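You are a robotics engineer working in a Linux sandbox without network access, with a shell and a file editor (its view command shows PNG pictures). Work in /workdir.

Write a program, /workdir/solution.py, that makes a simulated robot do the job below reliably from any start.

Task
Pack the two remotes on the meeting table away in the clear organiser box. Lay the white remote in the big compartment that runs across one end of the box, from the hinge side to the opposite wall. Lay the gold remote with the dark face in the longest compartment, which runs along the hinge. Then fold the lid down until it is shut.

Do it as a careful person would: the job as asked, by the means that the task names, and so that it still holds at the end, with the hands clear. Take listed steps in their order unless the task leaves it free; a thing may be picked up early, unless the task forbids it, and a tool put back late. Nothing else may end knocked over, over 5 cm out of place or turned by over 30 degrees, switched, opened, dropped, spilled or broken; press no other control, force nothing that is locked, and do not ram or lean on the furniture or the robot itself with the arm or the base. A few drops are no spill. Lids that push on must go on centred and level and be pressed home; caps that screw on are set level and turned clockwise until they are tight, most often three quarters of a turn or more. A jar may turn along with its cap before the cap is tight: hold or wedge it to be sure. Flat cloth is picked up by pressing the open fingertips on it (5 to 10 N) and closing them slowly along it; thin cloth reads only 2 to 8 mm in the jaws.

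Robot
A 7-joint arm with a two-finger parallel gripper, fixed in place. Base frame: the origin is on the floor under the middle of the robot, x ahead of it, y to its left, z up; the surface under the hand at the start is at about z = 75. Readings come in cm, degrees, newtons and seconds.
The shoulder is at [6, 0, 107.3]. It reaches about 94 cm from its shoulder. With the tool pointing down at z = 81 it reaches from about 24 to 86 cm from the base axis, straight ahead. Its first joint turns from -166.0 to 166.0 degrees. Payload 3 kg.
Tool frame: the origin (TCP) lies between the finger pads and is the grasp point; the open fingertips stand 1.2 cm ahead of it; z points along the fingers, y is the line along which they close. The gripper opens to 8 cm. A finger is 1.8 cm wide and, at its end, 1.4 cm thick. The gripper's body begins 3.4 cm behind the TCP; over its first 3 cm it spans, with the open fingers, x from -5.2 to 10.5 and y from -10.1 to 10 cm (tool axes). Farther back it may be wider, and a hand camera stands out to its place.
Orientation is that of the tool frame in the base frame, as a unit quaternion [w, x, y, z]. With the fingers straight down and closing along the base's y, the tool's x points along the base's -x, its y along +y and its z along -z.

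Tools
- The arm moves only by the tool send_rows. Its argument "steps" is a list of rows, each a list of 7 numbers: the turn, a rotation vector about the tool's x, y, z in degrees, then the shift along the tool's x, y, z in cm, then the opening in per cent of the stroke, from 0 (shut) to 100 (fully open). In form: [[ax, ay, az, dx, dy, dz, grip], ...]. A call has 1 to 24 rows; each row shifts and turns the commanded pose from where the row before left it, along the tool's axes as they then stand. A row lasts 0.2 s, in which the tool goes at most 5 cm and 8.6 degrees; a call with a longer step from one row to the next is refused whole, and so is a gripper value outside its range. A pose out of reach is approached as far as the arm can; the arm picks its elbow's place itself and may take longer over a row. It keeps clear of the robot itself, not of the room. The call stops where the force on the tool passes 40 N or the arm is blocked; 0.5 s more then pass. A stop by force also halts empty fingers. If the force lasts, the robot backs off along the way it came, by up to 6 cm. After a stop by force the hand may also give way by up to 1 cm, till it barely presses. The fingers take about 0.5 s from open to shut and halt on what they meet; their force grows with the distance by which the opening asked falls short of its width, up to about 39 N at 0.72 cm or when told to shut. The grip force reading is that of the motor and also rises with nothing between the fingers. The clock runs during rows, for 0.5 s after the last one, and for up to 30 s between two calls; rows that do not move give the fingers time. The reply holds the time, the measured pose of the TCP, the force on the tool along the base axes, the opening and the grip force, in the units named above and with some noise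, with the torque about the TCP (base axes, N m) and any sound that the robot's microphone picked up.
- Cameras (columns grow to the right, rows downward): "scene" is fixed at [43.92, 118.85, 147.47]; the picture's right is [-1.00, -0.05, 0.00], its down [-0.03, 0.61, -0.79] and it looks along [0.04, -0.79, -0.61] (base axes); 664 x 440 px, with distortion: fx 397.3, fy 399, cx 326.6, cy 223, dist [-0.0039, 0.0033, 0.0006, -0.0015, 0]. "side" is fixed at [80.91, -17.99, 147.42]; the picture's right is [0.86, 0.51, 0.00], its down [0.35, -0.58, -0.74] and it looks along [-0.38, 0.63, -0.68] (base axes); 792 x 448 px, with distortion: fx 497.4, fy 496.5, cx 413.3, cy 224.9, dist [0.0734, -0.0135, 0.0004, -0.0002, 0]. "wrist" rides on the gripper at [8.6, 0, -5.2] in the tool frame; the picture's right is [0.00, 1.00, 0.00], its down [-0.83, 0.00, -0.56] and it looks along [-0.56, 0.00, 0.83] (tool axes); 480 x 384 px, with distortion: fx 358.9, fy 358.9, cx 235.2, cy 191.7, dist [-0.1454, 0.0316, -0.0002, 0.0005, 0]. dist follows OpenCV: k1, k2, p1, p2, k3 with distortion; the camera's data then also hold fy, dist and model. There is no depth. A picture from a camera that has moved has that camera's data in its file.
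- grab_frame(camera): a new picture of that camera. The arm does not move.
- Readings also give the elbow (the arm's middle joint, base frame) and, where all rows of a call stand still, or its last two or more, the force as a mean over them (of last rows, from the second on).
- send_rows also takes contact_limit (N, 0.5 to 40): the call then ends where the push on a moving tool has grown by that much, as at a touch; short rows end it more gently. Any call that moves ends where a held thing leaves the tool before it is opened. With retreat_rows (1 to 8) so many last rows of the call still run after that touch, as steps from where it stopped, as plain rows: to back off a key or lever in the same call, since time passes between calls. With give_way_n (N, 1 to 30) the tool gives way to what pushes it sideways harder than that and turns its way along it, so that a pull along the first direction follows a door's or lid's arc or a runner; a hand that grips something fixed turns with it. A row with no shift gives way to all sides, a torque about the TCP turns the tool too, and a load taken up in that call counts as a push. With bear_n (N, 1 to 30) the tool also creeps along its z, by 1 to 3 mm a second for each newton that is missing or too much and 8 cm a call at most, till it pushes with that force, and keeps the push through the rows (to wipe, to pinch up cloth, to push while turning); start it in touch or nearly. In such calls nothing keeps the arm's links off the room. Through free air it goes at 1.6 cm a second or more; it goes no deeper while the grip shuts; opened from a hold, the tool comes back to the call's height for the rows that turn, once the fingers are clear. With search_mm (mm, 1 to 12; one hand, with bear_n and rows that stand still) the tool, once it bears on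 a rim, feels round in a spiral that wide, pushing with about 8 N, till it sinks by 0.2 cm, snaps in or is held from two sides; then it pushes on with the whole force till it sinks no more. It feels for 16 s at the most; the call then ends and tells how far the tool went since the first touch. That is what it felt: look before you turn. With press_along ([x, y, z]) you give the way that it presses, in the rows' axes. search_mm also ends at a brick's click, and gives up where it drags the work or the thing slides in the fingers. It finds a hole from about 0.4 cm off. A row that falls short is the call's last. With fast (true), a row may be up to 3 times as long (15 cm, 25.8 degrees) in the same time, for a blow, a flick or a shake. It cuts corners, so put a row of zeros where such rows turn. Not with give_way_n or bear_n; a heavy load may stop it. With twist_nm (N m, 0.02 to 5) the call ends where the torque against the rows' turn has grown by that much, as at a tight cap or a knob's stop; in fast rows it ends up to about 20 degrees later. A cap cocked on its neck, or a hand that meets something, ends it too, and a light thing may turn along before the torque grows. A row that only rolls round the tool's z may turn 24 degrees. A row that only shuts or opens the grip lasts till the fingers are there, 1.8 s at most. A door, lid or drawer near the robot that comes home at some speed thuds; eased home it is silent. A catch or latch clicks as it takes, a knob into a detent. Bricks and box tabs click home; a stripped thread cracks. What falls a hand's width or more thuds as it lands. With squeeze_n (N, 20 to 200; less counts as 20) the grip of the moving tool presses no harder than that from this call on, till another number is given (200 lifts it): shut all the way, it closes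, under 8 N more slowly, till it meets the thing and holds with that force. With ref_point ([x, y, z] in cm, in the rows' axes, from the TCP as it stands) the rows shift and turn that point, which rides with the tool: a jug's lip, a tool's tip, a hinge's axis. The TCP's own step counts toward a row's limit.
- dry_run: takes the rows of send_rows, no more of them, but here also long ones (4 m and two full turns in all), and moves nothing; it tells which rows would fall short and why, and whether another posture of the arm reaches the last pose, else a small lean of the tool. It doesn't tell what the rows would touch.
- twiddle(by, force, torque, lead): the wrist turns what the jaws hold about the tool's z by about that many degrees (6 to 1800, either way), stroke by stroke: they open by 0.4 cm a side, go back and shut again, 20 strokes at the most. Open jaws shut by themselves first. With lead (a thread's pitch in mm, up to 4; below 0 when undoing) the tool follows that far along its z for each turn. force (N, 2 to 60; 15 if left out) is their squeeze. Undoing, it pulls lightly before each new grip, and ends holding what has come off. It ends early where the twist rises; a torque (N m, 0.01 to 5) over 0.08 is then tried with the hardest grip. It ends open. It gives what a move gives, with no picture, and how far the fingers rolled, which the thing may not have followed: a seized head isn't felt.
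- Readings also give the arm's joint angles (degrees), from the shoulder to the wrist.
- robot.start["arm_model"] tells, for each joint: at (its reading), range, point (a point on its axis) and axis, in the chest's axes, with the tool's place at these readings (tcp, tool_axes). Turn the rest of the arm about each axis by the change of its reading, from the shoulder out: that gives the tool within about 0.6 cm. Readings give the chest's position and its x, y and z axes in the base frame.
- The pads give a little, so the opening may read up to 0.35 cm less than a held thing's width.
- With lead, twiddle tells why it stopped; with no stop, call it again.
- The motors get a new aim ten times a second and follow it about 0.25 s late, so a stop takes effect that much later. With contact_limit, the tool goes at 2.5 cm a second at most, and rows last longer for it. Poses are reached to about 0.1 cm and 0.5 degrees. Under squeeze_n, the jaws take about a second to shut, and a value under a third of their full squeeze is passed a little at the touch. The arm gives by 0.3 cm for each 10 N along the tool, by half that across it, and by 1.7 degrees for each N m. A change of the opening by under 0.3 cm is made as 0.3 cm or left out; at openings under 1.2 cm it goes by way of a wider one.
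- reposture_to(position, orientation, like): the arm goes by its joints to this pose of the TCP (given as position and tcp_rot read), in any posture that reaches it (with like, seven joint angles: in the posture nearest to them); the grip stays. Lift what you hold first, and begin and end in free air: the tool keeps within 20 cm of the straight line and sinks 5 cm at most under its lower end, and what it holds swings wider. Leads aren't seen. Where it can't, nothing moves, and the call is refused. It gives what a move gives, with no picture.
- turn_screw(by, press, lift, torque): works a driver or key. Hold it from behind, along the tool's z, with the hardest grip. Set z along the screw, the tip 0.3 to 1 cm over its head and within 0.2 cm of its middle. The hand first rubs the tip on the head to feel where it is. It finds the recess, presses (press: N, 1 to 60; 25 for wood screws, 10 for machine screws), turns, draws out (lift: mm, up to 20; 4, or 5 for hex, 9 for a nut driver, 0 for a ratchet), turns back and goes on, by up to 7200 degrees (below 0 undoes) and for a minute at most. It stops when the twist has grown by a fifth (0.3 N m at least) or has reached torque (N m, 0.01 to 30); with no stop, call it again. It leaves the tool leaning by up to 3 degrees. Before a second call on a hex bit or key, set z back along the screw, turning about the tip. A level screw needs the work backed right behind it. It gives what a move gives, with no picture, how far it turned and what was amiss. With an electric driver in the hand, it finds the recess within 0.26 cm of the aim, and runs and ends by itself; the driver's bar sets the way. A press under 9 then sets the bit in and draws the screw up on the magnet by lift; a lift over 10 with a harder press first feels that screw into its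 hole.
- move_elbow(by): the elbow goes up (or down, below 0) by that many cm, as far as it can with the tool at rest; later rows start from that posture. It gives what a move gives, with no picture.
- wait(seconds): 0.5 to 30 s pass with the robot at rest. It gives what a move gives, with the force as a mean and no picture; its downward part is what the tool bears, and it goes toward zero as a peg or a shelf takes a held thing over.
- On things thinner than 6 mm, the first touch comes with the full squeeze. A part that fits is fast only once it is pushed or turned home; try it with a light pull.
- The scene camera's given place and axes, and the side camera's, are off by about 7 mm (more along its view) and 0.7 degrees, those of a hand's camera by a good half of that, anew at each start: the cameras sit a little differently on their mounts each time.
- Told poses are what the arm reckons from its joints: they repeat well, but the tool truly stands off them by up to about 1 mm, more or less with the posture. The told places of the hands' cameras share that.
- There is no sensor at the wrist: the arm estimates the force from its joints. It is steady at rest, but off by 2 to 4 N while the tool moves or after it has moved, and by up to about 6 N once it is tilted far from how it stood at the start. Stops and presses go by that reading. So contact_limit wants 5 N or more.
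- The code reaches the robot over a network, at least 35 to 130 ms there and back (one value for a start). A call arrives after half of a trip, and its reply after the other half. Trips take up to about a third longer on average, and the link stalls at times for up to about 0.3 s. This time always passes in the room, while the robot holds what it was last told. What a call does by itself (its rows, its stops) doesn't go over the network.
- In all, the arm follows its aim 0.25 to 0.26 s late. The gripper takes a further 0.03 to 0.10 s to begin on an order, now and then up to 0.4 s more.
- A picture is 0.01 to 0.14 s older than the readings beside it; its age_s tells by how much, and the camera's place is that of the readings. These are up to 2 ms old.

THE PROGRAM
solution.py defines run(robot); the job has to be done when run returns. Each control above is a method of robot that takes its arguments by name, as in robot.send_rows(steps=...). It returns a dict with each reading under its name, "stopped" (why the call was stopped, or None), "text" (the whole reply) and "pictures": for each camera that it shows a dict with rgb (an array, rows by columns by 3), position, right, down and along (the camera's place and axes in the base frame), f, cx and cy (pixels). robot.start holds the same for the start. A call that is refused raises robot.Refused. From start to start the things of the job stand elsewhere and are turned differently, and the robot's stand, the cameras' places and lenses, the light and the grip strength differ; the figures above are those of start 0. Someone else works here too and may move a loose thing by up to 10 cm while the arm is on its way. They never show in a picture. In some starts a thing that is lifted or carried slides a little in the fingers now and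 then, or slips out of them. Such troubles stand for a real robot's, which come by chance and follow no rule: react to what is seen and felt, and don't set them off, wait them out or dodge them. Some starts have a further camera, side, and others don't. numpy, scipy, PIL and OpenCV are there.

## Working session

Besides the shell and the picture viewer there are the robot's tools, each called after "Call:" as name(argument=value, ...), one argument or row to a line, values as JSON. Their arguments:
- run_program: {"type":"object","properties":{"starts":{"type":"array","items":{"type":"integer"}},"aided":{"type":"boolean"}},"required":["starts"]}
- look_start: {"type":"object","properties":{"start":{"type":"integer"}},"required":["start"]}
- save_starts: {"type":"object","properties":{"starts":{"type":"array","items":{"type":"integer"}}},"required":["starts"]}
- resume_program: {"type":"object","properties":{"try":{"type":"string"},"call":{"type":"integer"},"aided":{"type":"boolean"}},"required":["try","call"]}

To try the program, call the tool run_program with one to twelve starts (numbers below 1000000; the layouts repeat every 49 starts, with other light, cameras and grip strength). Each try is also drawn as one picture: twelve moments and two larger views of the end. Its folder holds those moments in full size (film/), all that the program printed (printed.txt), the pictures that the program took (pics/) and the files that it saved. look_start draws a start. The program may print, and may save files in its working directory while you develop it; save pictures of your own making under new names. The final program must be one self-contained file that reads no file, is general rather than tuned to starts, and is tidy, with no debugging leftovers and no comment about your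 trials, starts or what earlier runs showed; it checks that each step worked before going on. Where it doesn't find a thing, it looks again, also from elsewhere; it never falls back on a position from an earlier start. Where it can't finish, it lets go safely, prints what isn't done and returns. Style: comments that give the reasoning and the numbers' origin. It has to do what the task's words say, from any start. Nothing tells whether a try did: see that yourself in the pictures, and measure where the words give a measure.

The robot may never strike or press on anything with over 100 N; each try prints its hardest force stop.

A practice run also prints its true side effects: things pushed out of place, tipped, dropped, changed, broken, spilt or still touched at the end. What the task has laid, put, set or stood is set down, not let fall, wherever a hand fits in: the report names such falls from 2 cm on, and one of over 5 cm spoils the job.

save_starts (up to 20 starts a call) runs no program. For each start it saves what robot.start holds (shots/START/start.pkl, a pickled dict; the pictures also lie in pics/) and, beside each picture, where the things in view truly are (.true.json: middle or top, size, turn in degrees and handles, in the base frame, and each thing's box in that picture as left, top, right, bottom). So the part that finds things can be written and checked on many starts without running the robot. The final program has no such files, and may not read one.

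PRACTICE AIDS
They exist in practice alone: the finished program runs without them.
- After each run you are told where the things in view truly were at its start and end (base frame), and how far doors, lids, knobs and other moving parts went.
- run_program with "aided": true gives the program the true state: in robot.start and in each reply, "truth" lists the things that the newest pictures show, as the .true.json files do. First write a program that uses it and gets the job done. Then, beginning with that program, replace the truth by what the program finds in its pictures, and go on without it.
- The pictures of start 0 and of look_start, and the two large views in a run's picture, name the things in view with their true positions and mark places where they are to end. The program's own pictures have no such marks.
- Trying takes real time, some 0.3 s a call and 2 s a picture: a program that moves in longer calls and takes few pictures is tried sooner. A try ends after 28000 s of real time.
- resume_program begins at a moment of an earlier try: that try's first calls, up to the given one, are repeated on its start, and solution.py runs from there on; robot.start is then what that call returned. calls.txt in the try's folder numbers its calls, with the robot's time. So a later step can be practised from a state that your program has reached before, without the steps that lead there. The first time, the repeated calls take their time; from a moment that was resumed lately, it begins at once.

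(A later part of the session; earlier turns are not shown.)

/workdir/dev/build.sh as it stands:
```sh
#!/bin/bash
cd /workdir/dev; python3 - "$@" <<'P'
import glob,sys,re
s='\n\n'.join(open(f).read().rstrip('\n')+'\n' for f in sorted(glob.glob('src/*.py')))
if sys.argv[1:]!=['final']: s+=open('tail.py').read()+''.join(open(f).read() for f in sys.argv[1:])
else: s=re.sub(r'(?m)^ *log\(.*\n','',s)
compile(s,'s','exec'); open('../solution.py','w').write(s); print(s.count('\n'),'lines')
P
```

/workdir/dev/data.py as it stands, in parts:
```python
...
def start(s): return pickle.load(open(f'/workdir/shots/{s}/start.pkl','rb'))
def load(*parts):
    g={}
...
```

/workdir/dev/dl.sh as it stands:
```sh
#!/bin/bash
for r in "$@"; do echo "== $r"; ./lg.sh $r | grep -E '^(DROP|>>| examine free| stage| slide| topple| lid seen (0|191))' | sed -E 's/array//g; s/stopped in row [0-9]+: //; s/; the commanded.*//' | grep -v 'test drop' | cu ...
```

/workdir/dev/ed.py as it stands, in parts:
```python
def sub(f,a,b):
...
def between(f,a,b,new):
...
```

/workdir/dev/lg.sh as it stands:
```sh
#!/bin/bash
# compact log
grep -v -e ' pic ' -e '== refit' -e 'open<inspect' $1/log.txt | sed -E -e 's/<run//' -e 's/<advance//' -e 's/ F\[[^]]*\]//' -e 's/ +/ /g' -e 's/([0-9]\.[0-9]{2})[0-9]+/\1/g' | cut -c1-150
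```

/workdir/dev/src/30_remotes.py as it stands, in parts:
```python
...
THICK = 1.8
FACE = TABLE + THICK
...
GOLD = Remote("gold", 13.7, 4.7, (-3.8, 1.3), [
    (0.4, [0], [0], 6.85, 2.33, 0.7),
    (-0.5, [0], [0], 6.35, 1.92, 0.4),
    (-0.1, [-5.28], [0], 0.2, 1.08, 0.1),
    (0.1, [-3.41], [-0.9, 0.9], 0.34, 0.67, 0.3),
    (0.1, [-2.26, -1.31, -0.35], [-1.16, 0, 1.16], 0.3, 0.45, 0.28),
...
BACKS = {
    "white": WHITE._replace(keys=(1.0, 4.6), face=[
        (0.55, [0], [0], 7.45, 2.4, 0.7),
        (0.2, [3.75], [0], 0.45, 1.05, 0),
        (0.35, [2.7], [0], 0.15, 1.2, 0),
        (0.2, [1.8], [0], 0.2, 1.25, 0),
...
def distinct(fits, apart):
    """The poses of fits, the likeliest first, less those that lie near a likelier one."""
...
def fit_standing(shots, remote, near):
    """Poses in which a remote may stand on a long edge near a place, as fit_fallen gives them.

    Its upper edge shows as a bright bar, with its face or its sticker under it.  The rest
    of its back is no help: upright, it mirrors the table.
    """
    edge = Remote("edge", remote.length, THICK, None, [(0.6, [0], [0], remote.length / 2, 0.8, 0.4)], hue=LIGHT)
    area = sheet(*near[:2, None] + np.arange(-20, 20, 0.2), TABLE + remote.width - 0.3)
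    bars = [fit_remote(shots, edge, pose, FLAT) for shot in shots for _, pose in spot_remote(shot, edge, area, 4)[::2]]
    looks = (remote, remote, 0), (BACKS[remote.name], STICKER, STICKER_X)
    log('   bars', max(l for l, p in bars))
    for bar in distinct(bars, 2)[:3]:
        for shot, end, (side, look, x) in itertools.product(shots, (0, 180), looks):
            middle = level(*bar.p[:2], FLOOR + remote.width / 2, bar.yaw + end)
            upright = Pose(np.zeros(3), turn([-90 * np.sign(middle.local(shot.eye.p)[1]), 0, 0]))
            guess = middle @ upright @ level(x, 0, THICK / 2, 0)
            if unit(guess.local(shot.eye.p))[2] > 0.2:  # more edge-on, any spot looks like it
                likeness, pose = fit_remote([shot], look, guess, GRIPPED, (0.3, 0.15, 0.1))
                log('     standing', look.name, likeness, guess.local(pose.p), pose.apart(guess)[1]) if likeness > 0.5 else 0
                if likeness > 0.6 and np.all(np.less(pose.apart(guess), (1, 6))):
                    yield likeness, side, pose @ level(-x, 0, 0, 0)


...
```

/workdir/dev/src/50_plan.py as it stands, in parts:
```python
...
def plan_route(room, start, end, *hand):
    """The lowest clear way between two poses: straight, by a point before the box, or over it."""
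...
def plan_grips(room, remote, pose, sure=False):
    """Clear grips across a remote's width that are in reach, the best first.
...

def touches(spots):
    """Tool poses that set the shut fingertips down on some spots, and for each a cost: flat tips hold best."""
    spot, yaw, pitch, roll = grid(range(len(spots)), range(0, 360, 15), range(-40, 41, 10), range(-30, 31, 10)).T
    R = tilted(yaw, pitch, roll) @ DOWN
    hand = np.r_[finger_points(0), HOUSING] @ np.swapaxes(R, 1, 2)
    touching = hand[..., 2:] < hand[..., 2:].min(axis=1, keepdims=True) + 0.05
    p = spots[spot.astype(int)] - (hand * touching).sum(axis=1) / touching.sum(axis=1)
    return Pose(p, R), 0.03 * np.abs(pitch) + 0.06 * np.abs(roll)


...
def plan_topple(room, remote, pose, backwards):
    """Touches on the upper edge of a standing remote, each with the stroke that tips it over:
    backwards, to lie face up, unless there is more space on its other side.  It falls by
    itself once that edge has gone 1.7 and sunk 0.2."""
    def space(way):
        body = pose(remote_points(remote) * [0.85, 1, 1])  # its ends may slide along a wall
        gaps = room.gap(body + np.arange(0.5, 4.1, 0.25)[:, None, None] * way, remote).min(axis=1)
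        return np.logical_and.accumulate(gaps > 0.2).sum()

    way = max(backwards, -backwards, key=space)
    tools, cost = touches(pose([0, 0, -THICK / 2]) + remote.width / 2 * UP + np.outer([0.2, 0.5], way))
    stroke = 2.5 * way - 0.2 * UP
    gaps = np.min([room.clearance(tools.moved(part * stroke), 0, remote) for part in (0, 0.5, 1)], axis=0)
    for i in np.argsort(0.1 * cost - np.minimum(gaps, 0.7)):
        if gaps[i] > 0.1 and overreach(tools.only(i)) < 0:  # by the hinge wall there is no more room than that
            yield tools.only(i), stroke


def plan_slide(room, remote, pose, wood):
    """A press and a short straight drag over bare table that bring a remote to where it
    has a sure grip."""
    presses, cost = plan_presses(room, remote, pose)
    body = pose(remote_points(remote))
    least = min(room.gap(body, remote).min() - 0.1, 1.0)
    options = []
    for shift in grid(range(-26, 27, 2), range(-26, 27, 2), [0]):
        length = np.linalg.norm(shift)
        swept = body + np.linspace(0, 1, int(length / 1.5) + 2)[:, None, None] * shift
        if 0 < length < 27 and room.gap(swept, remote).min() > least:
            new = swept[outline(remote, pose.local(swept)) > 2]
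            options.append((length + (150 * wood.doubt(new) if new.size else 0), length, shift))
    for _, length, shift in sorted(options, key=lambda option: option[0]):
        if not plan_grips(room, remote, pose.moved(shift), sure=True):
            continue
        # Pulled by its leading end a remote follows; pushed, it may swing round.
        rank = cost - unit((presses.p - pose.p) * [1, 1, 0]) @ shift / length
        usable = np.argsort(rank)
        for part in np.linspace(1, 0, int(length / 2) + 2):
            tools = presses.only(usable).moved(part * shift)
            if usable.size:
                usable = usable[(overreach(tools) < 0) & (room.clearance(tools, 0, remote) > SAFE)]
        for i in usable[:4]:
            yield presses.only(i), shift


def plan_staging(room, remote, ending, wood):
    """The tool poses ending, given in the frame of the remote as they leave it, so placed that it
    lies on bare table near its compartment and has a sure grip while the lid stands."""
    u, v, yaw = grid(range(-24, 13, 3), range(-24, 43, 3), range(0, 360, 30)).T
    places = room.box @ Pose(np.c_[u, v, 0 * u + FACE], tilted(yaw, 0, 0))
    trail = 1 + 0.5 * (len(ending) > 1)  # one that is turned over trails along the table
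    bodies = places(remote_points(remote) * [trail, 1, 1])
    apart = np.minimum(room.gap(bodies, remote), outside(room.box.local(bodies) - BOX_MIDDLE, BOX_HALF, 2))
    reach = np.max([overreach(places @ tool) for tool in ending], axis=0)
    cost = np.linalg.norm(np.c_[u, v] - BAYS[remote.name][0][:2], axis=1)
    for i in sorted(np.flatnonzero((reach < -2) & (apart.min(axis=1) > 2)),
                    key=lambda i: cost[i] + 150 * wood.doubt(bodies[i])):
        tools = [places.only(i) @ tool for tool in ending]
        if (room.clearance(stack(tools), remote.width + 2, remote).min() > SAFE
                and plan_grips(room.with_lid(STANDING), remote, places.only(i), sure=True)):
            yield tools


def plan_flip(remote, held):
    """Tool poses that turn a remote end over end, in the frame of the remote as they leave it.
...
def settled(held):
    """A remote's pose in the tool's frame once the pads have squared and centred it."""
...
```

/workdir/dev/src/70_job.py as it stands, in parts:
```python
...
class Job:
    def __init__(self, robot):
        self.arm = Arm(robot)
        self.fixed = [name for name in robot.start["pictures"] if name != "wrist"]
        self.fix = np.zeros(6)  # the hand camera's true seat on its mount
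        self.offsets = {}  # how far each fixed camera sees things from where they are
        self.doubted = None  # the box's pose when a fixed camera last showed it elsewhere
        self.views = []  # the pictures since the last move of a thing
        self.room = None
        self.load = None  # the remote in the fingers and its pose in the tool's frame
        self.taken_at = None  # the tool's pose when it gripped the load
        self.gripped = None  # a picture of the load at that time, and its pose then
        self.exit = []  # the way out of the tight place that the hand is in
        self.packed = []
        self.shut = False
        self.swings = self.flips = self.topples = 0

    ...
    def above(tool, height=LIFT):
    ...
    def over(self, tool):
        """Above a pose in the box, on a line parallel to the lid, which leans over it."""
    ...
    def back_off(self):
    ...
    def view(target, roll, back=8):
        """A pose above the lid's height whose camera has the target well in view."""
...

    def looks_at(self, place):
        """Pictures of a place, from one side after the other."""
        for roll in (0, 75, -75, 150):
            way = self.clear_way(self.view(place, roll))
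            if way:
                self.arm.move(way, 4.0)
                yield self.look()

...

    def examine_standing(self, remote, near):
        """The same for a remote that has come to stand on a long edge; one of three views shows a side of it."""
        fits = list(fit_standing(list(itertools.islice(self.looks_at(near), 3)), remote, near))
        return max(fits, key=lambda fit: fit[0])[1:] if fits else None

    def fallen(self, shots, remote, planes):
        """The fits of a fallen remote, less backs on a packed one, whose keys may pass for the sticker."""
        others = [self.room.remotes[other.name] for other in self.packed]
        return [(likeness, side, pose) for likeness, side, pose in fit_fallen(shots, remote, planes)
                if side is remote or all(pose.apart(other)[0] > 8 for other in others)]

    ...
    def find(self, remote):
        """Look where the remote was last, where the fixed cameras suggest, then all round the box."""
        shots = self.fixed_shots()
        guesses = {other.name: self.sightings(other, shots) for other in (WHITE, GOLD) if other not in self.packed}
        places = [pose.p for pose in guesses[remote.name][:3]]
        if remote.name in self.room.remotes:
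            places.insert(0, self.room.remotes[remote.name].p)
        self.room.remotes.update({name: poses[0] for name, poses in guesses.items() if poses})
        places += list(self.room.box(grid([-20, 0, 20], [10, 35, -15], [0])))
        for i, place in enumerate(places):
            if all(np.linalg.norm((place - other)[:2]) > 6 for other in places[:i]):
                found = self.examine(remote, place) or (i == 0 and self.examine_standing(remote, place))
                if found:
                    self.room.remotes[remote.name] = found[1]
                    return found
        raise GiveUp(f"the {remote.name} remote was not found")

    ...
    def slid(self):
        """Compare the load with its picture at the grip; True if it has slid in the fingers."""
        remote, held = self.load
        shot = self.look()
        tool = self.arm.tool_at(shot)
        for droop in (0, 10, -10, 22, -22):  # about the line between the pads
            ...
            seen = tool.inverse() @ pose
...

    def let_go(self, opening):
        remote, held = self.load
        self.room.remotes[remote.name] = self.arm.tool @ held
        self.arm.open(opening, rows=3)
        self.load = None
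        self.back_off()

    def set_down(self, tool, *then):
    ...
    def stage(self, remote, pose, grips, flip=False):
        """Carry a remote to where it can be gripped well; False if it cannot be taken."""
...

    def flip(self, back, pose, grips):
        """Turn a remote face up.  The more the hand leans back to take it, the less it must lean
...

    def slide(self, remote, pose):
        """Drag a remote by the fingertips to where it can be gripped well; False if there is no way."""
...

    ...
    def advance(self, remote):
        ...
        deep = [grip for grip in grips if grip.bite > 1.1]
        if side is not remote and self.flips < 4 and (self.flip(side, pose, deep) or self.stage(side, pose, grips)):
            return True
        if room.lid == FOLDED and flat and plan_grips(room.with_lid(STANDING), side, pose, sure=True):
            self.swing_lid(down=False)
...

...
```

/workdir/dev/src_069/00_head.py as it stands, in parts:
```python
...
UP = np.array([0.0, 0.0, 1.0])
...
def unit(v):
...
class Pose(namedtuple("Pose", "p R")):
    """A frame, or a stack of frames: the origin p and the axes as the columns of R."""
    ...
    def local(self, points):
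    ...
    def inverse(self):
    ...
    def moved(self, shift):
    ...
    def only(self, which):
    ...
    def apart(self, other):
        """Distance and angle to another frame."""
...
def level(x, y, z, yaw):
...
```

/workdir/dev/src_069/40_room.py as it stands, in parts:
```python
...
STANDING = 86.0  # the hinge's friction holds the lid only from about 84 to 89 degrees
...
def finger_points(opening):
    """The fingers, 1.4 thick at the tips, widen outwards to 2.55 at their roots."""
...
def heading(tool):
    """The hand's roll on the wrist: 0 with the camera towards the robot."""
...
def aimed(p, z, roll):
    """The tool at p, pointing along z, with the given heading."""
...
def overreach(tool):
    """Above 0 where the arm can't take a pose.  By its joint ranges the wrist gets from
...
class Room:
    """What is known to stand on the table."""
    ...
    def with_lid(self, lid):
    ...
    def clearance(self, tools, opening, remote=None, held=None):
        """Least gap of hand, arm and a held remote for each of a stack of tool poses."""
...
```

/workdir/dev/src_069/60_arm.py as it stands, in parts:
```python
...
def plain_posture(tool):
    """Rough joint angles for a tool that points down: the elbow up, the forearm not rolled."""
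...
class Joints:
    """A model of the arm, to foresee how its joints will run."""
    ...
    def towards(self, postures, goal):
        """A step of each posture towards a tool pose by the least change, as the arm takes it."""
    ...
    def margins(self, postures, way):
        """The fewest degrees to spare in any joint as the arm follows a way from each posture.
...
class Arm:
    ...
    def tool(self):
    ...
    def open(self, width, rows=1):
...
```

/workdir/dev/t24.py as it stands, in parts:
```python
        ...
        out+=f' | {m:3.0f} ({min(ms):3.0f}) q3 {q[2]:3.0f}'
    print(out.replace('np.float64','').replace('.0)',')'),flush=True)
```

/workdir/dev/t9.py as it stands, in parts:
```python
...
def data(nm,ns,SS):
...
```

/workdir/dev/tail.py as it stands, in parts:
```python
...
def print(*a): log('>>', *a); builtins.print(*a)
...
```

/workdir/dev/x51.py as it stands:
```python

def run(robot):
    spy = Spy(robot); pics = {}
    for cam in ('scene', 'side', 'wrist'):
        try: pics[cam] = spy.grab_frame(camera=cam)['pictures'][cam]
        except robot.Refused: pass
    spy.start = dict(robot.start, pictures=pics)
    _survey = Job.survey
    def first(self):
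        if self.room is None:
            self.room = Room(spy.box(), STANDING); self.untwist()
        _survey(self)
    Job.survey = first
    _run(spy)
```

```bash
cd /workdir/dev && export OMP_NUM_THREADS=1 OPENBLAS_NUM_THREADS=1 && for r in ../runs/06[45]_start222; do ./lg.sh $r | grep ' topple \['; done; python3 - <<'E'
from ed import *
between('50_plan.py','    tools, cost = touches(pose([0, 0, -THICK / 2])','def plan_slide','''    spot, stroke = pose([0, 0, -THICK / 2]) + remote.width / 2 * UP + 0.4 * way, 2.5 * way - 0.2 * UP
    tools, cost = touches(spot[None])
    # Behind the touch the edge must be free to rise by 22 degrees, or the remote slides along upright.
    free = ((tools(finger_points(0)) - spot) @ (UP + 0.4 * way)).min(axis=1) > -0.1
    gaps = np.min([room.clearance(tools.moved(part * stroke), 0, remote) for part in (0, 0.5, 1)], axis=0)
    for i in np.argsort(0.1 * cost - np.minimum(gaps, 0.7)):
        if free[i] and gaps[i] > 0.1 and overreach(tools.only(i)) < 0:  # there is no more room by the hinge wall
            yield tools.only(i), stroke


''')
sub('70_job.py','''    def looks_at(self, place):''','''    def looks_at(self, place, back=8):''')
sub('70_job.py','''self.view(place, roll))''','''self.view(place, roll, back))''')
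between('70_job.py','    def examine_standing','    def fallen(self','''    def examine_standing(self, remote):
        """The same for a remote that has come to stand on a long edge where it left the fingers.
        The camera keeps further back, to see its sides."""
        near = self.left_at.get(remote.name)
        fits = [] if near is None else list(fit_standing(list(self.looks_at(near, 15)), remote, near))
        return max(fits, key=lambda fit: fit[0])[1:] if fits else None

''')
sub('70_job.py','self.examine_standing(remote, place))','self.examine_standing(remote))')
sub('70_job.py','all(pose.apart(other)[0] > 8 for other in others)','all(np.linalg.norm((pose.p - other.p)[:2]) > 8 for other in others)')
sub('70_job.py','''        self.exit = []  # the way''','''        self.left_at = {}  # where each remote last left the fingers
        self.exit = []  # the way''')
sub('70_job.py','''    def let_go(self, opening):
        remote, held = self.load
        self.room.remotes[remote.name] = self.arm.tool @ held
        self.arm.open(opening, rows=3)
        self.load = None
        self.back_off()
''','''    def unload(self):
        """Note that the load has left the fingers here."""
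        (remote, held), self.load = self.load, None
        pose = self.room.remotes[remote.name] = self.arm.tool @ held
        self.left_at[remote.name] = pose.p

    def let_go(self, opening):
        self.arm.open(opening, rows=3)
        self.unload()
        self.back_off()
''')
sub('70_job.py','''                remote, held = self.load
                self.room.remotes[remote.name], self.load = self.arm.tool @ held, None
''','''                self.unload()
''')
sub('30_remotes.py','for bar in distinct(bars, 2)[:3]:','for bar in distinct([bar for bar in bars if bar[0] > 0.5], 2)[:3]:')
sub('30_remotes.py','if likeness > 0.6 and np.all','if likeness > 0.55 and np.all')
sub('30_remotes.py',"max(l for l, p in bars))","max([l for l, p in bars] + [0]))")
E
cat > x55.py <<'E'

_inspect = Job.inspect
HINT = ('gold', level(43.57, 51.65, 87, 0))
def inspect(self):
    if not self.room.remotes: self.room.remotes[HINT[0]] = HINT[1]; self.left_at[HINT[0]] = HINT[1].p
    _inspect(self)
Job.inspect = inspect
E
cat > t75.py <<'E'
import data,numpy as np
g=data.load(); g['log']=print; globals().update(g)
np.set_printoptions(precision=2,suppress=True,linewidth=200)
for box,p,n,back in ((level(58.45,36.0,0,0),[45.17,49.84,77.55],[-.94,-.33,0],-1),(level(53.48,31,0,0),[61.9,30.34,77.55],[-1,0,0],1),(level(53.48,31,0,0),[62.05,26,77.55],[-1,0,0],1),(level(53.48,31,0,0),[54.4,26,77.55],[-1,0,0],1),(level(53.48,31,0,0),[58,26,77.55],[-1,0,0],1),(level(53.48,31,0,0),[42.5,26,77.55],[-1,0,0],1)):
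    n=unit(n); pose=Pose(np.array(p)+0.9*n,np.c_[np.cross(UP,n),UP,n]); room=Room(box,STANDING); room.remotes['gold']=pose
    P=list(plan_topple(room,GOLD,pose,back*n)); print(len(P),[(t.R[:,2],s) for t,s in P[:2]])
E
python3 t75.py; ./build.sh x51.py x55.py
```

```text
 topple [ 7.91 -4.09 81.39] [ 0.5 -0. -0.87] [-2.5 -0. -0.2]
 topple [ 7.65 -4.19 81.39] [ 0.5 -0. -0.87] [-2.5 -0.04 -0.2 ]
636 [(array([-0.17, -0.04, -0.98]), array([-2.36, -0.83, -0.2 ])), (array([-0.17, -0.04, -0.98]), array([-2.36, -0.83, -0.2 ]))]
1 [(array([ 0.54, -0.21, -0.81]), array([-2.5,  0. , -0.2]))]
0 []
90 [(array([ 0.34, -0.  , -0.94]), array([ 2.5, -0. , -0.2])), (array([ 0.21,  0.12, -0.97]), array([ 2.5, -0. , -0.2]))]
9 [(array([ 0.5 , -0.  , -0.87]), array([ 2.5, -0. , -0.2])), (array([ 0.52, -0.04, -0.85]), array([ 2.5, -0. , -0.2]))]
604 [(array([-0.17,  0.  , -0.98]), array([-2.5,  0. , -0.2])), (array([-0.17,  0.  , -0.98]), array([-2.5,  0. , -0.2]))]
1881 lines
```

Call:
resume_program(
  try="runs/069_start213",
  call=168,
  aided=true,
)

```text
start 213: the program ran to its end; ended at 825 s after 229 calls; force stops 0; side effects: gold remote was let fall 4 cm into its place; picture: runs/071_start213/film.png
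truly, at the start (base frame, cm): white office remote middle [69.2, 58.8, 75.9], turned 76.0 degrees; organiser's left compartment top [58.7, 47.7, 75.2], turned -90.0 degrees; gold remote middle [36.2, 18.4, 75.9], turned 4.0 degrees; organiser's long back compartment top [63.2, 30.8, 75.2], turned -90.0 degrees; organiser lid middle [69.1, 36.0, 90.4], turned to 86.0 degrees (shut 0.0, open 191.0); organiser latch middle [67.0, 36.0, 101.0], turned to 26.0 degrees (shut 0.0, open 80.0); pen barrel middle [56.1, 10.9, 75.6], turned 176.0 degrees
truly, at the end (base frame, cm): white office remote middle [58.8, 47.6, 76.1], turned 89.0 degrees; organiser's left compartment top [58.8, 47.7, 75.2], turned -90.0 degrees; gold remote middle [62.7, 30.3, 76.3], turned 173.0 degrees; organiser's long back compartment top [63.2, 30.8, 75.2], turned -90.0 degrees; organiser lid middle [58.8, 36.0, 81.3], turned to -0.0 degrees (shut 0.0, open 191.0); organiser latch middle [48.1, 36.0, 80.0], turned to 26.0 degrees (shut 0.0, open 80.0); organiser box middle [58.5, 36.0, 77.7], turned -90.0 degrees; battery cover middle [62.3, 26.6, 77.1], slid to 0.0 (shut 0.0, open 5.4); minus key middle [57.5, 46.1, 77.1], slid to -0.0 (shut 0.0, open 0.1); power key middle [57.6, 47.6, 77.1], slid to -0.0 (shut 0.0, open 0.1); mode key middle [59.2, 46.7, 77.1], slid to -0.0 (shut 0.0, open 0.1); swing key middle [60.5, 46.3, 77.1], slid to -0.0 (shut 0.0, open 0.1); eco key middle [61.6, 46.3, 77.1], slid to -0.0 (shut 0.0, open 0.1); plus key middle [57.6, 49.1, 77.1], slid to -0.0 (shut 0.0, open 0.1); sleep key middle [60.6, 47.5, 77.1], slid to -0.0 (shut 0.0, open 0.1); fan key middle [59.2, 48.5, 77.1], slid to -0.0 (shut 0.0, open 0.1)
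truly, parts that move: organiser lid turns from 0 (shut) to 191 (open) degrees: 86 at the start, -0 to 86 on the way, -0 at the end; organiser latch turns from 0 (shut) to 80 (open) degrees: 26 at the start, 26 to 26 on the way, 26 at the end; plus key slides from 0 (shut) to 1 (open) mm: -0 at the start, -0 to -0 on the way, -0 at the end; lock key slides from 0 (shut) to 1 (open) mm: -0 at the start, -0 to -0 on the way, -0 at the end; battery cover slides from 0 (shut) to 54 (open) mm: 0 at the start, 0 to 0 on the way, 0 at the end; light key slides from 0 (shut) to 1 (open) mm: -0 at the start, -0 to -0 on the way, -0 at the end; clean key slides from 0 (shut) to 1 (open) mm: -0 at the start, -0 to -0 on the way, -0 at the end; turbo key slides from 0 (shut) to 1 (open) mm: -0 at the start, -0 to -0 on the way, -0 at the end
Mishap: stopped in row 5: the held thing left the tool; the commanded pose is now the measured one
```

```bash
cd /workdir/dev && ./lg.sh ../runs/071_start213 | grep -v dry | sed -n '/in place white/,$p' | grep -v -E '^#|^ (met|label|lid seen|in place|boxcheck)' | cut -c1-170 | head -70
```

```text
 examine gold 0.41 [-0.8 16.25 76.8 ]
 bars 0.60
 standing gold 0.66 [0.11 0. 0.03] 0.05
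 standing sticker 0.63 [-0.14 -0. 0.32] 7.13
 standing gold 0.71 [-0. -0. -0.02] 0.03
 standing sticker 0.68 [-0.11 -0. 0.04] 0.88
 topple [-14.18 13.46 81.24] [-0.17 -0.04 -0.98] [-2.36 -0.82 -0.2 ]
 lid 86.0 box [58.4 36. ] 0 | [ 0.3 11.5 76.1] -180 0 | [-13.2 13.7 77.3] 128 90
 lid 86.0 box [58.4 36. ] 0 | [ 0.3 11.5 76.1] -180 0 | [-15. 13. 76.1] -76 180
 examine gold 0.38 [-0.77 16.21 76.8 ]
 examine free gold 0.75 (array([-15.04, 13.23, 76.72]), array([-0.01, 0.03, 1. ])) BACK
 stage False 0.0 1.0 [-20.8 -1.15 76.4 ] [ 0. 0. -1.] 29.25
 close look 0.68 0.07 0.19
 lid 86.0 box [58.4 36. ] 0 | [ 0.3 11.5 76.1] -180 0 | [-15. 13. 76.1] -77 180
 grip 1.0 1.6 6.7 [ 5.71 0. -0.38] 
 lid 86.0 box [58.4 36. ] 0 | [ 0.3 11.5 76.1] -180 0 | [-15. 12.8 82.6] -76 180
 lid 86.0 box [58.4 36. ] 0 | [ 0.3 11.5 76.1] -180 0 | [-17.7 -6.3 80.1] -60 179
 lid 86.0 box [58.4 36. ] 0 | [ 0.3 11.5 76.1] -180 0 | [-17.7 -6.3 76.2] -60 180
 lid 86.0 box [58.4 36. ] 0 | [ 0.3 11.5 76.1] -180 0 | [-17.7 -6.3 76.1] -61 180
 examine gold 0.36 [ 0.8 -14.67 76.8 ]
 examine free gold 0.79 (array([-17.87, -6.18, 76.85]), array([0. , 0.04, 1. ])) BACK
 stage False 0.0 1.0 [-20.8 10.85 76.4 ] [ 0. 0. -1.] 26.15
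 close look 0.69 0.08 0.37
 grip 1.0 1.6 6.7 [ 5.56 0. -0.33] 
 lid 86.0 box [58.4 36. ] 0 | [ 0.3 11.5 76.1] -180 0 | [-17.8 -6.3 82.6] -62 180
 lid 86.0 box [58.4 36. ] 0 | [ 0.3 11.5 76.1] -180 0 | [-18. 5.8 80. ] -61 180
 lid 86.0 box [58.4 36. ] 0 | [ 0.3 11.5 76.1] -180 0 | [-18. 5.6 76.1] -61 180
 examine gold 0.32 [ 1.13 11.87 76.8 ]
 examine free gold 0.76 (array([-18.04, 5.85, 76.76]), array([0.01, 0.03, 1. ])) BACK
 stage False 0.0 1.0 [-20.8 -1.15 76.4 ] [ 0. 0. -1.] 29.85
 close look 0.69 0.04 0.01
 lid 86.0 box [58.4 36. ] 0 | [ 0.3 11.5 76.1] -180 0 | [-17.9 5.6 76.1] -61 180
 grip 1.0 1.6 6.7 [ 5.55 0. -0.31] 
 lid 86.0 box [58.4 36. ] 0 | [ 0.3 11.5 76.1] -180 0 | [-17.9 6. 76.1] -63 180
>> Mishap: stopped in row 5: the held thing left the tool; the commanded pose is now the measured one
 examine gold 0.32 [ 1.09 11.84 76.8 ]
 examine free gold 0.76 (array([-18. , 6.23, 76.72]), array([0. , 0.03, 1. ])) BACK
 stage False 0.0 1.0 [-20.8 -1.15 76.4 ] [ 0. 0. -1.] 30.56
 close look 0.69 0.03 0.16
 lid 86.0 box [58.4 36. ] 0 | [ 0.3 11.5 76.1] -180 0 | [-17.9 6. 76.1] -62 180
 grip 1.0 1.6 6.7 [ 5.66 0. -0.36] 
 lid 86.0 box [58.4 36. ] 0 | [ 0.3 11.5 76.1] -180 0 | [-17.9 5.9 82.5] -63 180
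 lid 86.0 box [58.4 36. ] 0 | [ 0.3 11.5 76.1] -180 0 | [-17.7 -6.3 80.2] -59 180
 lid 86.0 box [58.4 36. ] 0 | [ 0.3 11.5 76.1] -180 0 | [-17.8 -6.2 76.1] -59 180
 examine gold 0.38 [ -0.13 -14.64 76.8 ]
 examine free gold 0.78 (array([-17.93, -6.05, 76.76]), array([0.01, 0.03, 1. ])) BACK
 laying height 4.02
 close look 0.69 0.08 0.20
 lid 86.0 box [58.4 36. ] 0 | [ 0.3 11.5 76.1] -180 0 | [-17.8 -6.2 76.1] -60 180
 grip 1.0 1.6 6.7 [ 5.59 0. -0.28] 
 lid 86.0 box [58.4 36. ] 0 | [ 0.3 11.5 76.1] -180 0 | [-17.9 -6.3 82.5] -60 179
 in hand 0.99 [-0. -0. 0.01] [-0. 0.09 0. ]
 lid 86.0 box [58.4 36. ] 0 | [ 0.3 11.5 76.1] -180 0 | [ 0.1 -6.1 87.6] -106 141
 lid 86.0 box [58.4 36. ] 0 | [ 0.3 11.5 76.1] -180 0 | [ 2.9 -6.1 86.4] -107 141
 in hand 0.89 [ 0.06 -0. -0.04] [0. 0.38 0. ]
 lid 86.0 box [58.4 36. ] 0 | [ 0.3 11.5 76.1] -180 0 | [ 3.6 -6.2 80.1] -107 141
 lid 86.0 box [58.4 36. ] 0 | [ 0.3 11.5 76.1] -180 0 | [ 4.2 -5.7 76.3] -97 180
 examine gold 0.35 [ 1.5 -15.07 76.8 ]
 examine free gold 0.67 (array([ 4.18, -5.53, 77.15]), array([-0.03, 0.21, 0.98])) BACK
 hold 54 43.17 [ 28.89 28.29 7.59 69.78 -9.68 74.1 -52.97] [ 0. -0.17 -0.98]
 lid 42.4 box [58.4 36. ] 0 | [ 0.3 11.6 76.1] -180 0 | [ 4.2 -5.7 76.3] -97 180
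 lid 4.9 box [58.5 36. ] 0 | [ 0.2 11.6 76.1] 179 0 | [ 4.2 -5.7 76.3] -97 180
 lid -0.0 box [58.5 36. ] 0 | [ 0.3 11.6 76.1] 179 0 | [ 4.2 -5.7 76.3] -97 180
```

View /workdir/runs/071_start213/film.png

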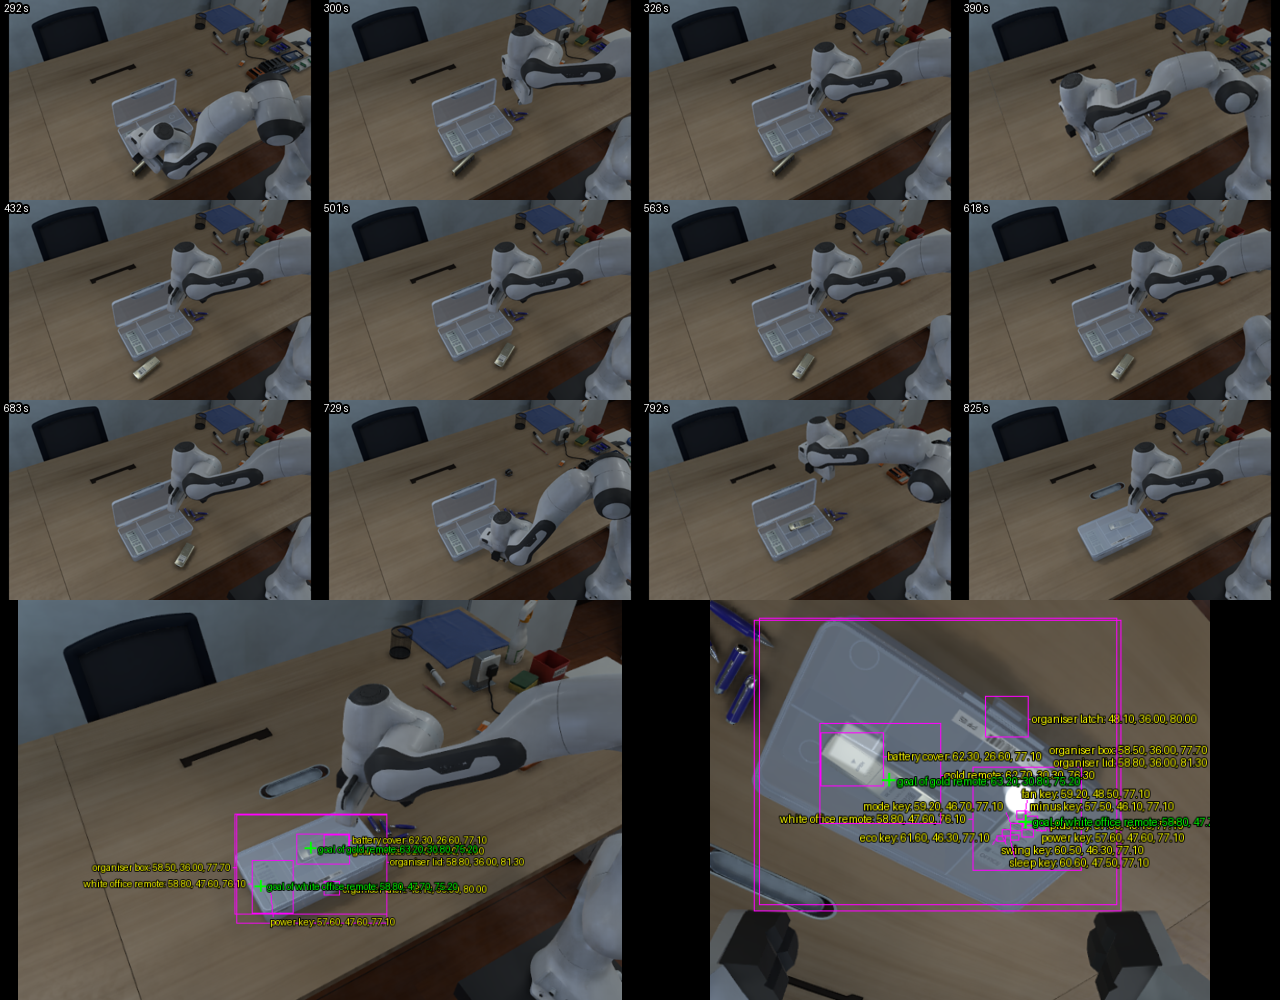

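```bash
cd /workdir/dev && export OMP_NUM_THREADS=1 OPENBLAS_NUM_THREADS=1 && cat > t76.py <<'E'
import data,numpy as np,time,pickle
g=data.load(); g['log']=lambda *a:None; globals().update(g)
np.set_printoptions(precision=2,suppress=True,linewidth=200)
J=Joints(data.start(0)); box=level(58.45,36,0,0)
class W:
    def doubt(s,p): return float((box.local(p)[...,0]<-27).mean())
back=BACKS['gold']
for u,v,yaw in ((-17.8,-6.2,-60),(-17.8,-6.2,120),(-18,5.8,-60),(-18,5.8,120)):
    room=Room(box,STANDING); pose=box@level(u,v,FACE,yaw); room.remotes={'gold':pose,'white':box@level(.3,11.5,77,180)}
    A=[x for x in plan_grips(room,back,pose) if x.bite>1.1]
    G=[x for x in A if x.along==-1 and x.lean>=20 and not x.blind]; G.sort(key=lambda x:-x.lean); out=[]
    home=aimed(np.array([45,30,107.]),-UP,0); q=plain_posture(home)[None].astype(float)
    for _ in range(20): q=J.towards(q,home)
    print((u,v,yaw),len(G),sorted({(x.along,x.lean,bool(x.blind),round(float(heading(x.tool)),-1)) for x in A if x.along==-1}))
    for grip in G[:12:12]:
        t=time.time()
        held=settled(grip.tool.inverse()@pose); ending=plan_flip(back,held); ms=[]
        way=plan_route(room,home,grip.tool.moved(-9*grip.tool.R[:,2]),grip.opening)
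        if not way: print('noway'); continue
        way+=[grip.tool]; m0=J.margins(q,[home]+way)[0]
        for tools in itertools.islice(plan_staging(room,back,ending,W()),64):
            carry=plan_route(room,Job.above(grip.tool),Job.above(tools[0],4),back.width,back,held)
            ms.append(round(J.margins(q,[home]+way+carry+tools)[0]) if carry else None)
        print('  ',int(grip.lean),round(m0),ms,round(time.time()-t),flush=True)
E
timeout 560 python3 t76.py | sed 's/np.float64//g'
```

```text
(-17.8, -6.2, -60) 27 [((-1.0), (-35.0), True, -80.0), ((-1.0), (-28.0), True, -90.0), ((-1.0), (-20.0), False, 90.0), ((-1.0), (-20.0), True, -90.0), ((-1.0), (-10.0), False, 80.0), ((-1.0), (-10.0), True, -100.0), ((-1.0), (-0.0), False, 70.0), ((-1.0), (-0.0), True, -110.0), ((-1.0), (10.0), False, 70.0), ((-1.0), (20.0), False, 60.0), ((-1.0), (28.0), False, 60.0), ((-1.0), (35.0), False, 60.0)]
   35 39 [-57, 32, 10, 17, -58, 30, 9, -7, -59, 16, 27, 7, 14, -18, -16, -20, -10, 16, -14, -22, -13, -7, 13, 25, -25, -14, 12, -11, -28, -33, -28, -30, -36, -28, -9, -39, -18, 10, -25, -32, -27, -36, -23, -8, -34, -12, -36, -20, -14, -30, -6, -34, -18, -16, -31, -8, -4, -29, -10, -15, -17, -36, -12, -33] 26
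(-17.8, -6.2, 120) 0 []
(-18, 5.8, -60) 27 [((-1.0), (-35.0), True, -90.0), ((-1.0), (-28.0), True, -100.0), ((-1.0), (-20.0), False, 70.0), ((-1.0), (-20.0), False, 80.0), ((-1.0), (-20.0), True, -110.0), ((-1.0), (-20.0), True, -100.0), ((-1.0), (-10.0), False, 70.0), ((-1.0), (-10.0), True, -110.0), ((-1.0), (-0.0), False, 60.0), ((-1.0), (-0.0), False, 70.0), ((-1.0), (10.0), False, 60.0), ((-1.0), (20.0), False, 60.0), ((-1.0), (28.0), False, 50.0), ((-1.0), (28.0), False, 60.0), ((-1.0), (35.0), False, 50.0)]
   35 43 [-58, 40, 15, 25, -58, 37, 12, 6, -58, 24, 34, 12, 21, -15, -14, -17, 6, 16, -13, -19, -12, 12, 21, 28, -21, 2, 15, -10, -31, -29, -23, -27, -31, -25, -9, -33, 2, 15, -23, -26, -30, -39, -21, -7, -37, -12, -29, -19, -14, -31, -5, -37, -17, -15, -35, -7, -3, -30, -9, -14, -17, -37, -11, -35] 29
(-18, 5.8, 120) 0 [((-1.0), (-10.0), True, 70.0)]
```

```bash
cd /workdir/dev && export OMP_NUM_THREADS=1 OPENBLAS_NUM_THREADS=1 && python3 - <<'E'
from ed import *
sub('50_plan.py','''def touches(spots):''','''def flip_grips(grips):
    """Of some grips, those from which a remote can be turned face up, the best first.

    The more the hand leans back to take it, the less it must lean after.  It is taken by
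    its battery cover's end, as trailing might slide the cover open.
    """
    grips = [grip for grip in grips if grip.along == -1 and grip.lean >= 20 and grip.bite > 1.1 and not grip.blind]
    return sorted(grips, key=lambda grip: -grip.lean)


def touches(spots):''')
sub('50_plan.py','''    lies on bare table near its compartment and has a sure grip while the lid stands."""
''','''    lies on bare table near its compartment and has a sure grip while the lid stands.  One that
    stays face down needs a grip for turning it over."""
    flip = len(ending) > 1
    useful = flip_grips if remote is BACKS[remote.name] and not flip else list
''')
sub('50_plan.py','1 + 0.5 * (len(ending) > 1)','1 + 0.5 * flip')
sub('50_plan.py','and plan_grips(room.with_lid(STANDING), remote, places.only(i), sure=True)):','and useful(plan_grips(room.with_lid(STANDING), remote, places.only(i), sure=True))):')
between('70_job.py','    def flip(self, back','    def slide(self','')
sub('70_job.py','''        if side is not remote and self.flips < 4 and (self.flip(side, pose, deep) or self.stage(side, pose, grips)):
            return True
''','''        if side is not remote and self.flips < 4:
            self.flips += 1
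            if self.stage(side, pose, flip_grips(grips), flip=True) or self.stage(side, pose, grips):
                return True
''')
sub('70_job.py','''        return max(fits, key=lambda fit: fit[0])[1:] if fits else None
''','''        fits.sort(key=lambda fit: (fit[1] is remote, fit[0]))  # seen aslant, keys may pass for the sticker
        return fits[-1][1:] if fits else None
''')
E
./build.sh x51.py x55.py; ./lg.sh ../runs/071_start213 | grep -E 'topple|inspect' | head -12 | cut -c1-120; grep -n -m3 -E 'reposture' ../runs/071_start213/calls.txt; wc -l ../runs/071_start213/calls.txt; sed -n '215,228p' ../runs/071_start213/calls.txt
```

```text
1890 lines
#18 t321.7 go<inspect<inspect n11 p[47.65, 29.27, 107.04] w7.98 q[20, -7, 14, 126, 2, 60, -2] 
 topple [-14.18 13.46 81.24] [-0.17 -0.04 -0.98] [-2.36 -0.82 -0.2 ]
#44 t410.2 open<topple n1 p[56.94, 57.43, 107.06] w0.0 q[31, 53, 40, 45, -30, 89, -146] 
#46 t412.6 go<topple n8 p[44.61, 49.48, 83.14] w0.0 q[16, 45, 40, 101, -27, 54, -129] 
#47 t414.1 feel<topple n4 p[44.22, 49.51, 81.71] w0.0 q[16, 46, 39, 102, -28, 52, -127] 
#48 t415.8 feel<topple n5 p[44.22, 49.42, 81.06] w0.0 q[16, 47, 39, 101, -28, 52, -128] stopped in row 5: the force on t
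#49 t418.3 topple n9 p[41.8, 48.54, 80.58] w0.0 q[15, 44, 40, 107, -28, 49, -126] 
#50 t419.9 back_off<topple n5 p[41.28, 48.55, 87.07] w0.0 q[12, 37, 44, 109, -24, 54, -127] 
#52 t422.1 reposture<untwist<inspect<inspect n7 p[41.32, 48.55, 115.02] w0.0 q[5, 20, 56, 89, -9, 87, -136] 
#53 t425.1 reposture_to reposture<reposture<untwist<inspect<inspect n0 p[32.44, 36.35, 114.97] w0.0 q[53, -20, 0, 128, 0
#55 t427.9 go<inspect<inspect n10 p[47.68, 29.26, 107.0] w0.0 q[38, -6, -3, 126, 0, 60, 1] 
#83 t497.5 go<inspect<inspect n13 p[47.73, 29.12, 106.93] w5.93 q[35, -6, 0, 126, 0, 60, -1] 
111:111 196.4 s reposture_to
174:174 298.7 s reposture_to
221:221 425.1 s reposture_to
397 ../runs/071_start213/calls.txt
215 414.1 s send_rows
216 415.8 s send_rows
217 418.3 s send_rows
218 419.9 s send_rows
219 420.1 s dry_run
220 422.1 s send_rows
221 425.1 s reposture_to
222 425.3 s dry_run
223 427.9 s send_rows
224 429.2 s send_rows
225 429.3 s grab_frame
226 432.2 s grab_frame
227 432.3 s grab_frame
228 438.3 s dry_run
```

Call:
resume_program(
  try="runs/069_start213",
  call=168,
  aided=true,
)

```text
start 213: the program ran to its end; ended at 890 s after 226 calls; force stops 0; side effects: gold remote was let fall 3 cm into its place; picture: runs/072_start213/film.png
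truly, at the start (base frame, cm): white office remote middle [69.2, 58.8, 75.9], turned 76.0 degrees; organiser's left compartment top [58.7, 47.7, 75.2], turned -90.0 degrees; gold remote middle [36.2, 18.4, 75.9], turned 4.0 degrees; organiser's long back compartment top [63.2, 30.8, 75.2], turned -90.0 degrees; organiser lid middle [69.1, 36.0, 90.4], turned to 86.0 degrees (shut 0.0, open 191.0); organiser latch middle [67.0, 36.0, 101.0], turned to 26.0 degrees (shut 0.0, open 80.0); pen barrel middle [56.1, 10.9, 75.6], turned 176.0 degrees
truly, at the end (base frame, cm): white office remote middle [58.7, 47.5, 76.1], turned 90.0 degrees; organiser's left compartment top [58.7, 47.7, 75.2], turned -90.0 degrees; gold remote middle [62.5, 32.0, 76.3], turned 173.0 degrees; organiser's long back compartment top [63.2, 30.8, 75.2], turned -90.0 degrees; organiser lid middle [58.7, 36.0, 81.3], turned to -0.0 degrees (shut 0.0, open 191.0); organiser latch middle [48.0, 36.0, 80.0], turned to 26.0 degrees (shut 0.0, open 80.0); organiser box middle [58.5, 36.0, 77.7], turned -90.0 degrees; battery cover middle [62.1, 28.4, 77.1], slid to 0.0 (shut 0.0, open 5.4); minus key middle [57.5, 46.0, 77.1], slid to -0.0 (shut 0.0, open 0.1); power key middle [57.5, 47.6, 77.1], slid to -0.0 (shut 0.0, open 0.1); mode key middle [59.1, 46.6, 77.1], slid to -0.0 (shut 0.0, open 0.1); eco key middle [61.6, 46.2, 77.1], slid to -0.0 (shut 0.0, open 0.1); plus key middle [57.5, 49.1, 77.1], slid to -0.0 (shut 0.0, open 0.1); sleep key middle [60.5, 47.5, 77.1], slid to -0.0 (shut 0.0, open 0.1); fan key middle [59.1, 48.4, 77.1], slid to -0.0 (shut 0.0, open 0.1); pen barrel middle [56.1, 10.9, 75.6], turned 176.0 degrees
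truly, parts that move: organiser lid turns from 0 (shut) to 191 (open) degrees: 86 at the start, -0 to 86 on the way, -0 at the end; organiser latch turns from 0 (shut) to 80 (open) degrees: 26 at the start, 26 to 26 on the way, 26 at the end; plus key slides from 0 (shut) to 1 (open) mm: -0 at the start, -0 to -0 on the way, -0 at the end; lock key slides from 0 (shut) to 1 (open) mm: -0 at the start, -0 to -0 on the way, -0 at the end; battery cover slides from 0 (shut) to 54 (open) mm: 0 at the start, 0 to 0 on the way, 0 at the end; light key slides from 0 (shut) to 1 (open) mm: -0 at the start, -0 to -0 on the way, -0 at the end; clean key slides from 0 (shut) to 1 (open) mm: -0 at the start, -0 to -0 on the way, -0 at the end; turbo key slides from 0 (shut) to 1 (open) mm: -0 at the start, -0 to -0 on the way, -0 at the end
Mishap: stopped in row 1: the held thing left the tool; the commanded pose is now the measured one
Mishap: stopped in row 9: the held thing left the tool; the commanded pose is now the measured one
Mishap: stopped in row 5: the held thing left the tool; the commanded pose is now the measured one
Mishap: stopped in row 5: the held thing left the tool; the commanded pose is now the measured one
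```

```bash
cd /workdir/dev && ./lg.sh ../runs/072_start213 | grep -v dry | sed -n '/ topple \[/,$p' | grep -v -E '^ (met|label|lid seen|in place|boxcheck|examine gold|close look|in hand)' | grep -v -E '^#.*(looks_at|inspect|approach|open<|feel<take|take<)' | sed -E 's/lid 86.0 box \[58.4 36. \] 0 \| \[ 0.3 11.5 76.1\] -180 0//; s/; the commanded.*//' | cut -c1-160 | head -70
```

```text
 topple [-14.2 13.47 81.24] [-0.17 -0.04 -0.98] [-2.36 -0.82 -0.2 ]
#46 t414.6 go<topple n22 p[48.41, 52.0, 90.71] w0.0 q[31, 37, 22, 92, -11, 59, -18] 
#47 t417.2 go<topple n10 p[44.5, 49.41, 83.2] w0.0 q[40, 36, 12, 103, -2, 50, 36] 
#48 t418.6 feel<topple n4 p[44.15, 49.51, 81.64] w0.0 q[40, 38, 12, 103, -2, 48, 37] 
#49 t420.3 feel<topple n5 p[44.21, 49.44, 81.07] w0.0 q[40, 39, 12, 102, -2, 48, 37] stopped in row 5: the force on the tool changed by as much as was
  | [-13.2 13.7 77.3] 122 90
#50 t422.8 topple n9 p[41.82, 48.54, 80.61] w0.0 q[40, 36, 12, 108, -2, 45, 38] 
  | [-14.9 13. 76.1] -74 180
#51 t424.4 back_off<topple n5 p[41.23, 48.57, 87.1] w0.0 q[40, 29, 14, 110, 0, 51, 38] 
 examine free gold 0.75 (array([-14.94, 13.25, 76.74]), array([-0. , 0.05, 1. ])) BACK
 stage False 0.0 1.0 [-21. -6.4 76.4] [ 0. 0. -1.] 22.44
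  | [-14.9 13. 76.1] -75 180
 grip 1.0 1.6 6.7 [ 5.57 0. -0.42] 
  | [-14.9 14.4 76.3] -74 177
#76 t484.4 go<set_down<stage n9 p[41.91, 54.41, 82.88] w0.0 q[44, 38, 14, 103, -13, 40, -41] stopped in row 1: the held thing left the tool; the comma
  | [-14.8 14.3 76.1] -74 180
>> Mishap: stopped in row 1: the held thing left the tool
 examine free gold 0.74 (array([-14.72, 14.43, 77.07]), array([-0.02, 0.21, 0.98])) BACK
 stage False 0.0 1.0 [-21. -6.4 76.4] [ 0. 0. -1.] 22.24
  | [-14.8 14.3 76.1] -75 180
 grip 1.0 1.6 6.7 [ 5.62 0. -0.36] 
  | [-14.9 14.2 82.6] -75 180
#102 t549.7 go<set_down<stage n9 p[37.47, 29.64, 80.44] w0.0 q[37, 15, 6, 150, -5, 16, -43] stopped in row 9: the held thing left the tool; the comman
  | [-20.7 -11.5 76.1] -89 180
>> Mishap: stopped in row 9: the held thing left the tool
 examine free gold 0.76 (array([-20.71, -11.4 , 76.96]), array([-0.01, 0.19, 0.98])) BACK
 stage True 35.0 -1.0 [-15. -20.85 76.7 ] [-0. 0.87 -0.48] 9.71
  | [-20.7 -11.5 76.1] -88 180
 grip -1.0 1.39 6.7 [4.91 0. 3.39] 
  | [-20.9 -11.6 76.1] -87 180
>> Mishap: stopped in row 5: the held thing left the tool
 examine free gold 0.77 (array([-20.93, -11.45, 76.87]), array([-0. , 0.16, 0.99])) BACK
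 stage True 35.0 -1.0 [-15. -20.85 76.7 ] [-0. 0.87 -0.48] 9.26
 grip -1.0 1.39 6.7 [4.86 0. 3.4 ] 
  | [-21.3 -12.1 76.1] -84 180
>> Mishap: stopped in row 5: the held thing left the tool
 examine free gold 0.78 (array([-21.32, -11.87, 76.83]), array([0. , 0.15, 0.99])) BACK
 laying height 4.01
  | [-21.2 -12.1 76.1] -84 180
 grip 1.0 1.6 6.7 [ 5.53 0. -0.42] 
  | [-21.3 -12. 82.7] -84 180
#189 t800.8 go<pack n21 p[58.43, 33.26, 90.59] w4.63 q[29, 23, -1, 134, -18, -16, -32] 
  | [-0.1 -7.7 87.8] -107 141
#190 t802.4 go<pack n5 p[61.27, 36.33, 89.44] w4.63 q[30, 29, 0, 125, -17, -13, -32] 
  | [ 2.7 -4.7 86.6] -107 142
#192 t805.9 feel<pack n13 p[61.95, 36.38, 83.08] w4.63 q[32, 39, -3, 121, -16, -19, -32] 
  | [ 3.4 -4.6 80.2] -108 141
  | [ 4.1 -4. 76.3] -97 180
#194 t809.0 back_off<let_go<pack n5 p[61.4, 36.24, 89.49] w5.25 q[28, 29, 2, 125, -18, -12, -32] 
 examine free gold 0.69 (array([ 4.08, -3.89, 77.29]), array([-0.03, 0.22, 0.97])) BACK
 hold 54 43.19 [ 28.92 28.29 7.59 69.78 -9.68 74.11 -52.92] [ 0. -0.17 -0.98]
#208 t858.6 reposture<begin_swing<swing_lid<fold_lid n3 p[63.44, 23.54, 115.06] w8.01 q[1, 12, 24, 93, -5, 77, -79] 
#209 t860.2 reposture_to reposture<reposture<begin_swing<swing_lid<fold_lid n0 p[67.36, 39.7, 115.0] w8.01 q[28, 29, 8, 69, -10, 74, -53] 
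#214 t863.7 begin_swing<swing_lid<fold_lid n3 p[67.41, 39.68, 106.48] w5.2 q[28, 29, 8, 81, -11, 62, -51] 
#215 t865.6 swing_lid<fold_lid n6 p[69.66, 39.83, 100.11] w5.2 q[28, 35, 7, 81, -12, 55, -51] 
#216 t870.6 swing_lid<fold_lid n22 p[55.12, 39.61, 95.92] w5.2 q[56, 16, -15, 123, -93, 29, 35] 
 lid 42.4 box [58.4 36. ] 0 | [ 0.3 11.5 76.1] -180 0 | [ 4.1 -4. 76.3] -97 180
#217 t875.1 swing_lid<fold_lid n19 p[49.73, 39.6, 84.54] w5.2 q[61, 26, -14, 126, -106, 34, 58] 
 lid 5.0 box [58.4 36. ] 0 | [ 0.3 11.5 76.1] -180 0 | [ 4.1 -4. 76.3] -97 180
#218 t880.2 swing_lid<fold_lid n22 p[47.04, 39.66, 82.73] w5.2 q[63, 27, -12, 128, -107, 37, 61] 
 lid -0.0 box [58.4 36. ] 0 | [ 0.3 11.5 76.1] -180 0 | [ 4.1 -4. 76.3] -97 180
#219 t881.5 swing_lid<fold_lid n3 p[46.42, 39.63, 83.29] w5.2 q[63, 25, -12, 129, -106, 37, 60] 
```

```bash
cd /workdir/dev && head -3 ../runs/065_start222/printed.txt | cut -c1-200; ./lg.sh ../runs/065_start222 | grep -m2 '^#' | cut -c1-100; grep -n -m12 -E ' s ' ../runs/065_start222/calls.txt | tail -1; diff <(cut -d' ' -f1- ../runs/061_start222/calls.txt) <(cat ../runs/065_start222/calls.txt) | head -3
sed -i "s/^HINT = .*/HINT = ('gold', level(57, 27, 86, 0))/" x55.py; ./build.sh x51.py x55.py
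```

```text
#5 t303.5 reposture<untwist<first n9 p[56.5, 31.64, 114.98] w7.99 q[37, -9, -4, 132, 8, 19, -58] []
#6 t305.5 reposture_to reposture<reposture<untwist<first n0 p[44.18, 23.92, 115.01] w7.99 q[33, -20,
12:12 25.1 s send_rows
137,233c137,284
< 137 301.3 s dry_run
< 138 303.9 s send_rows
1890 lines
```

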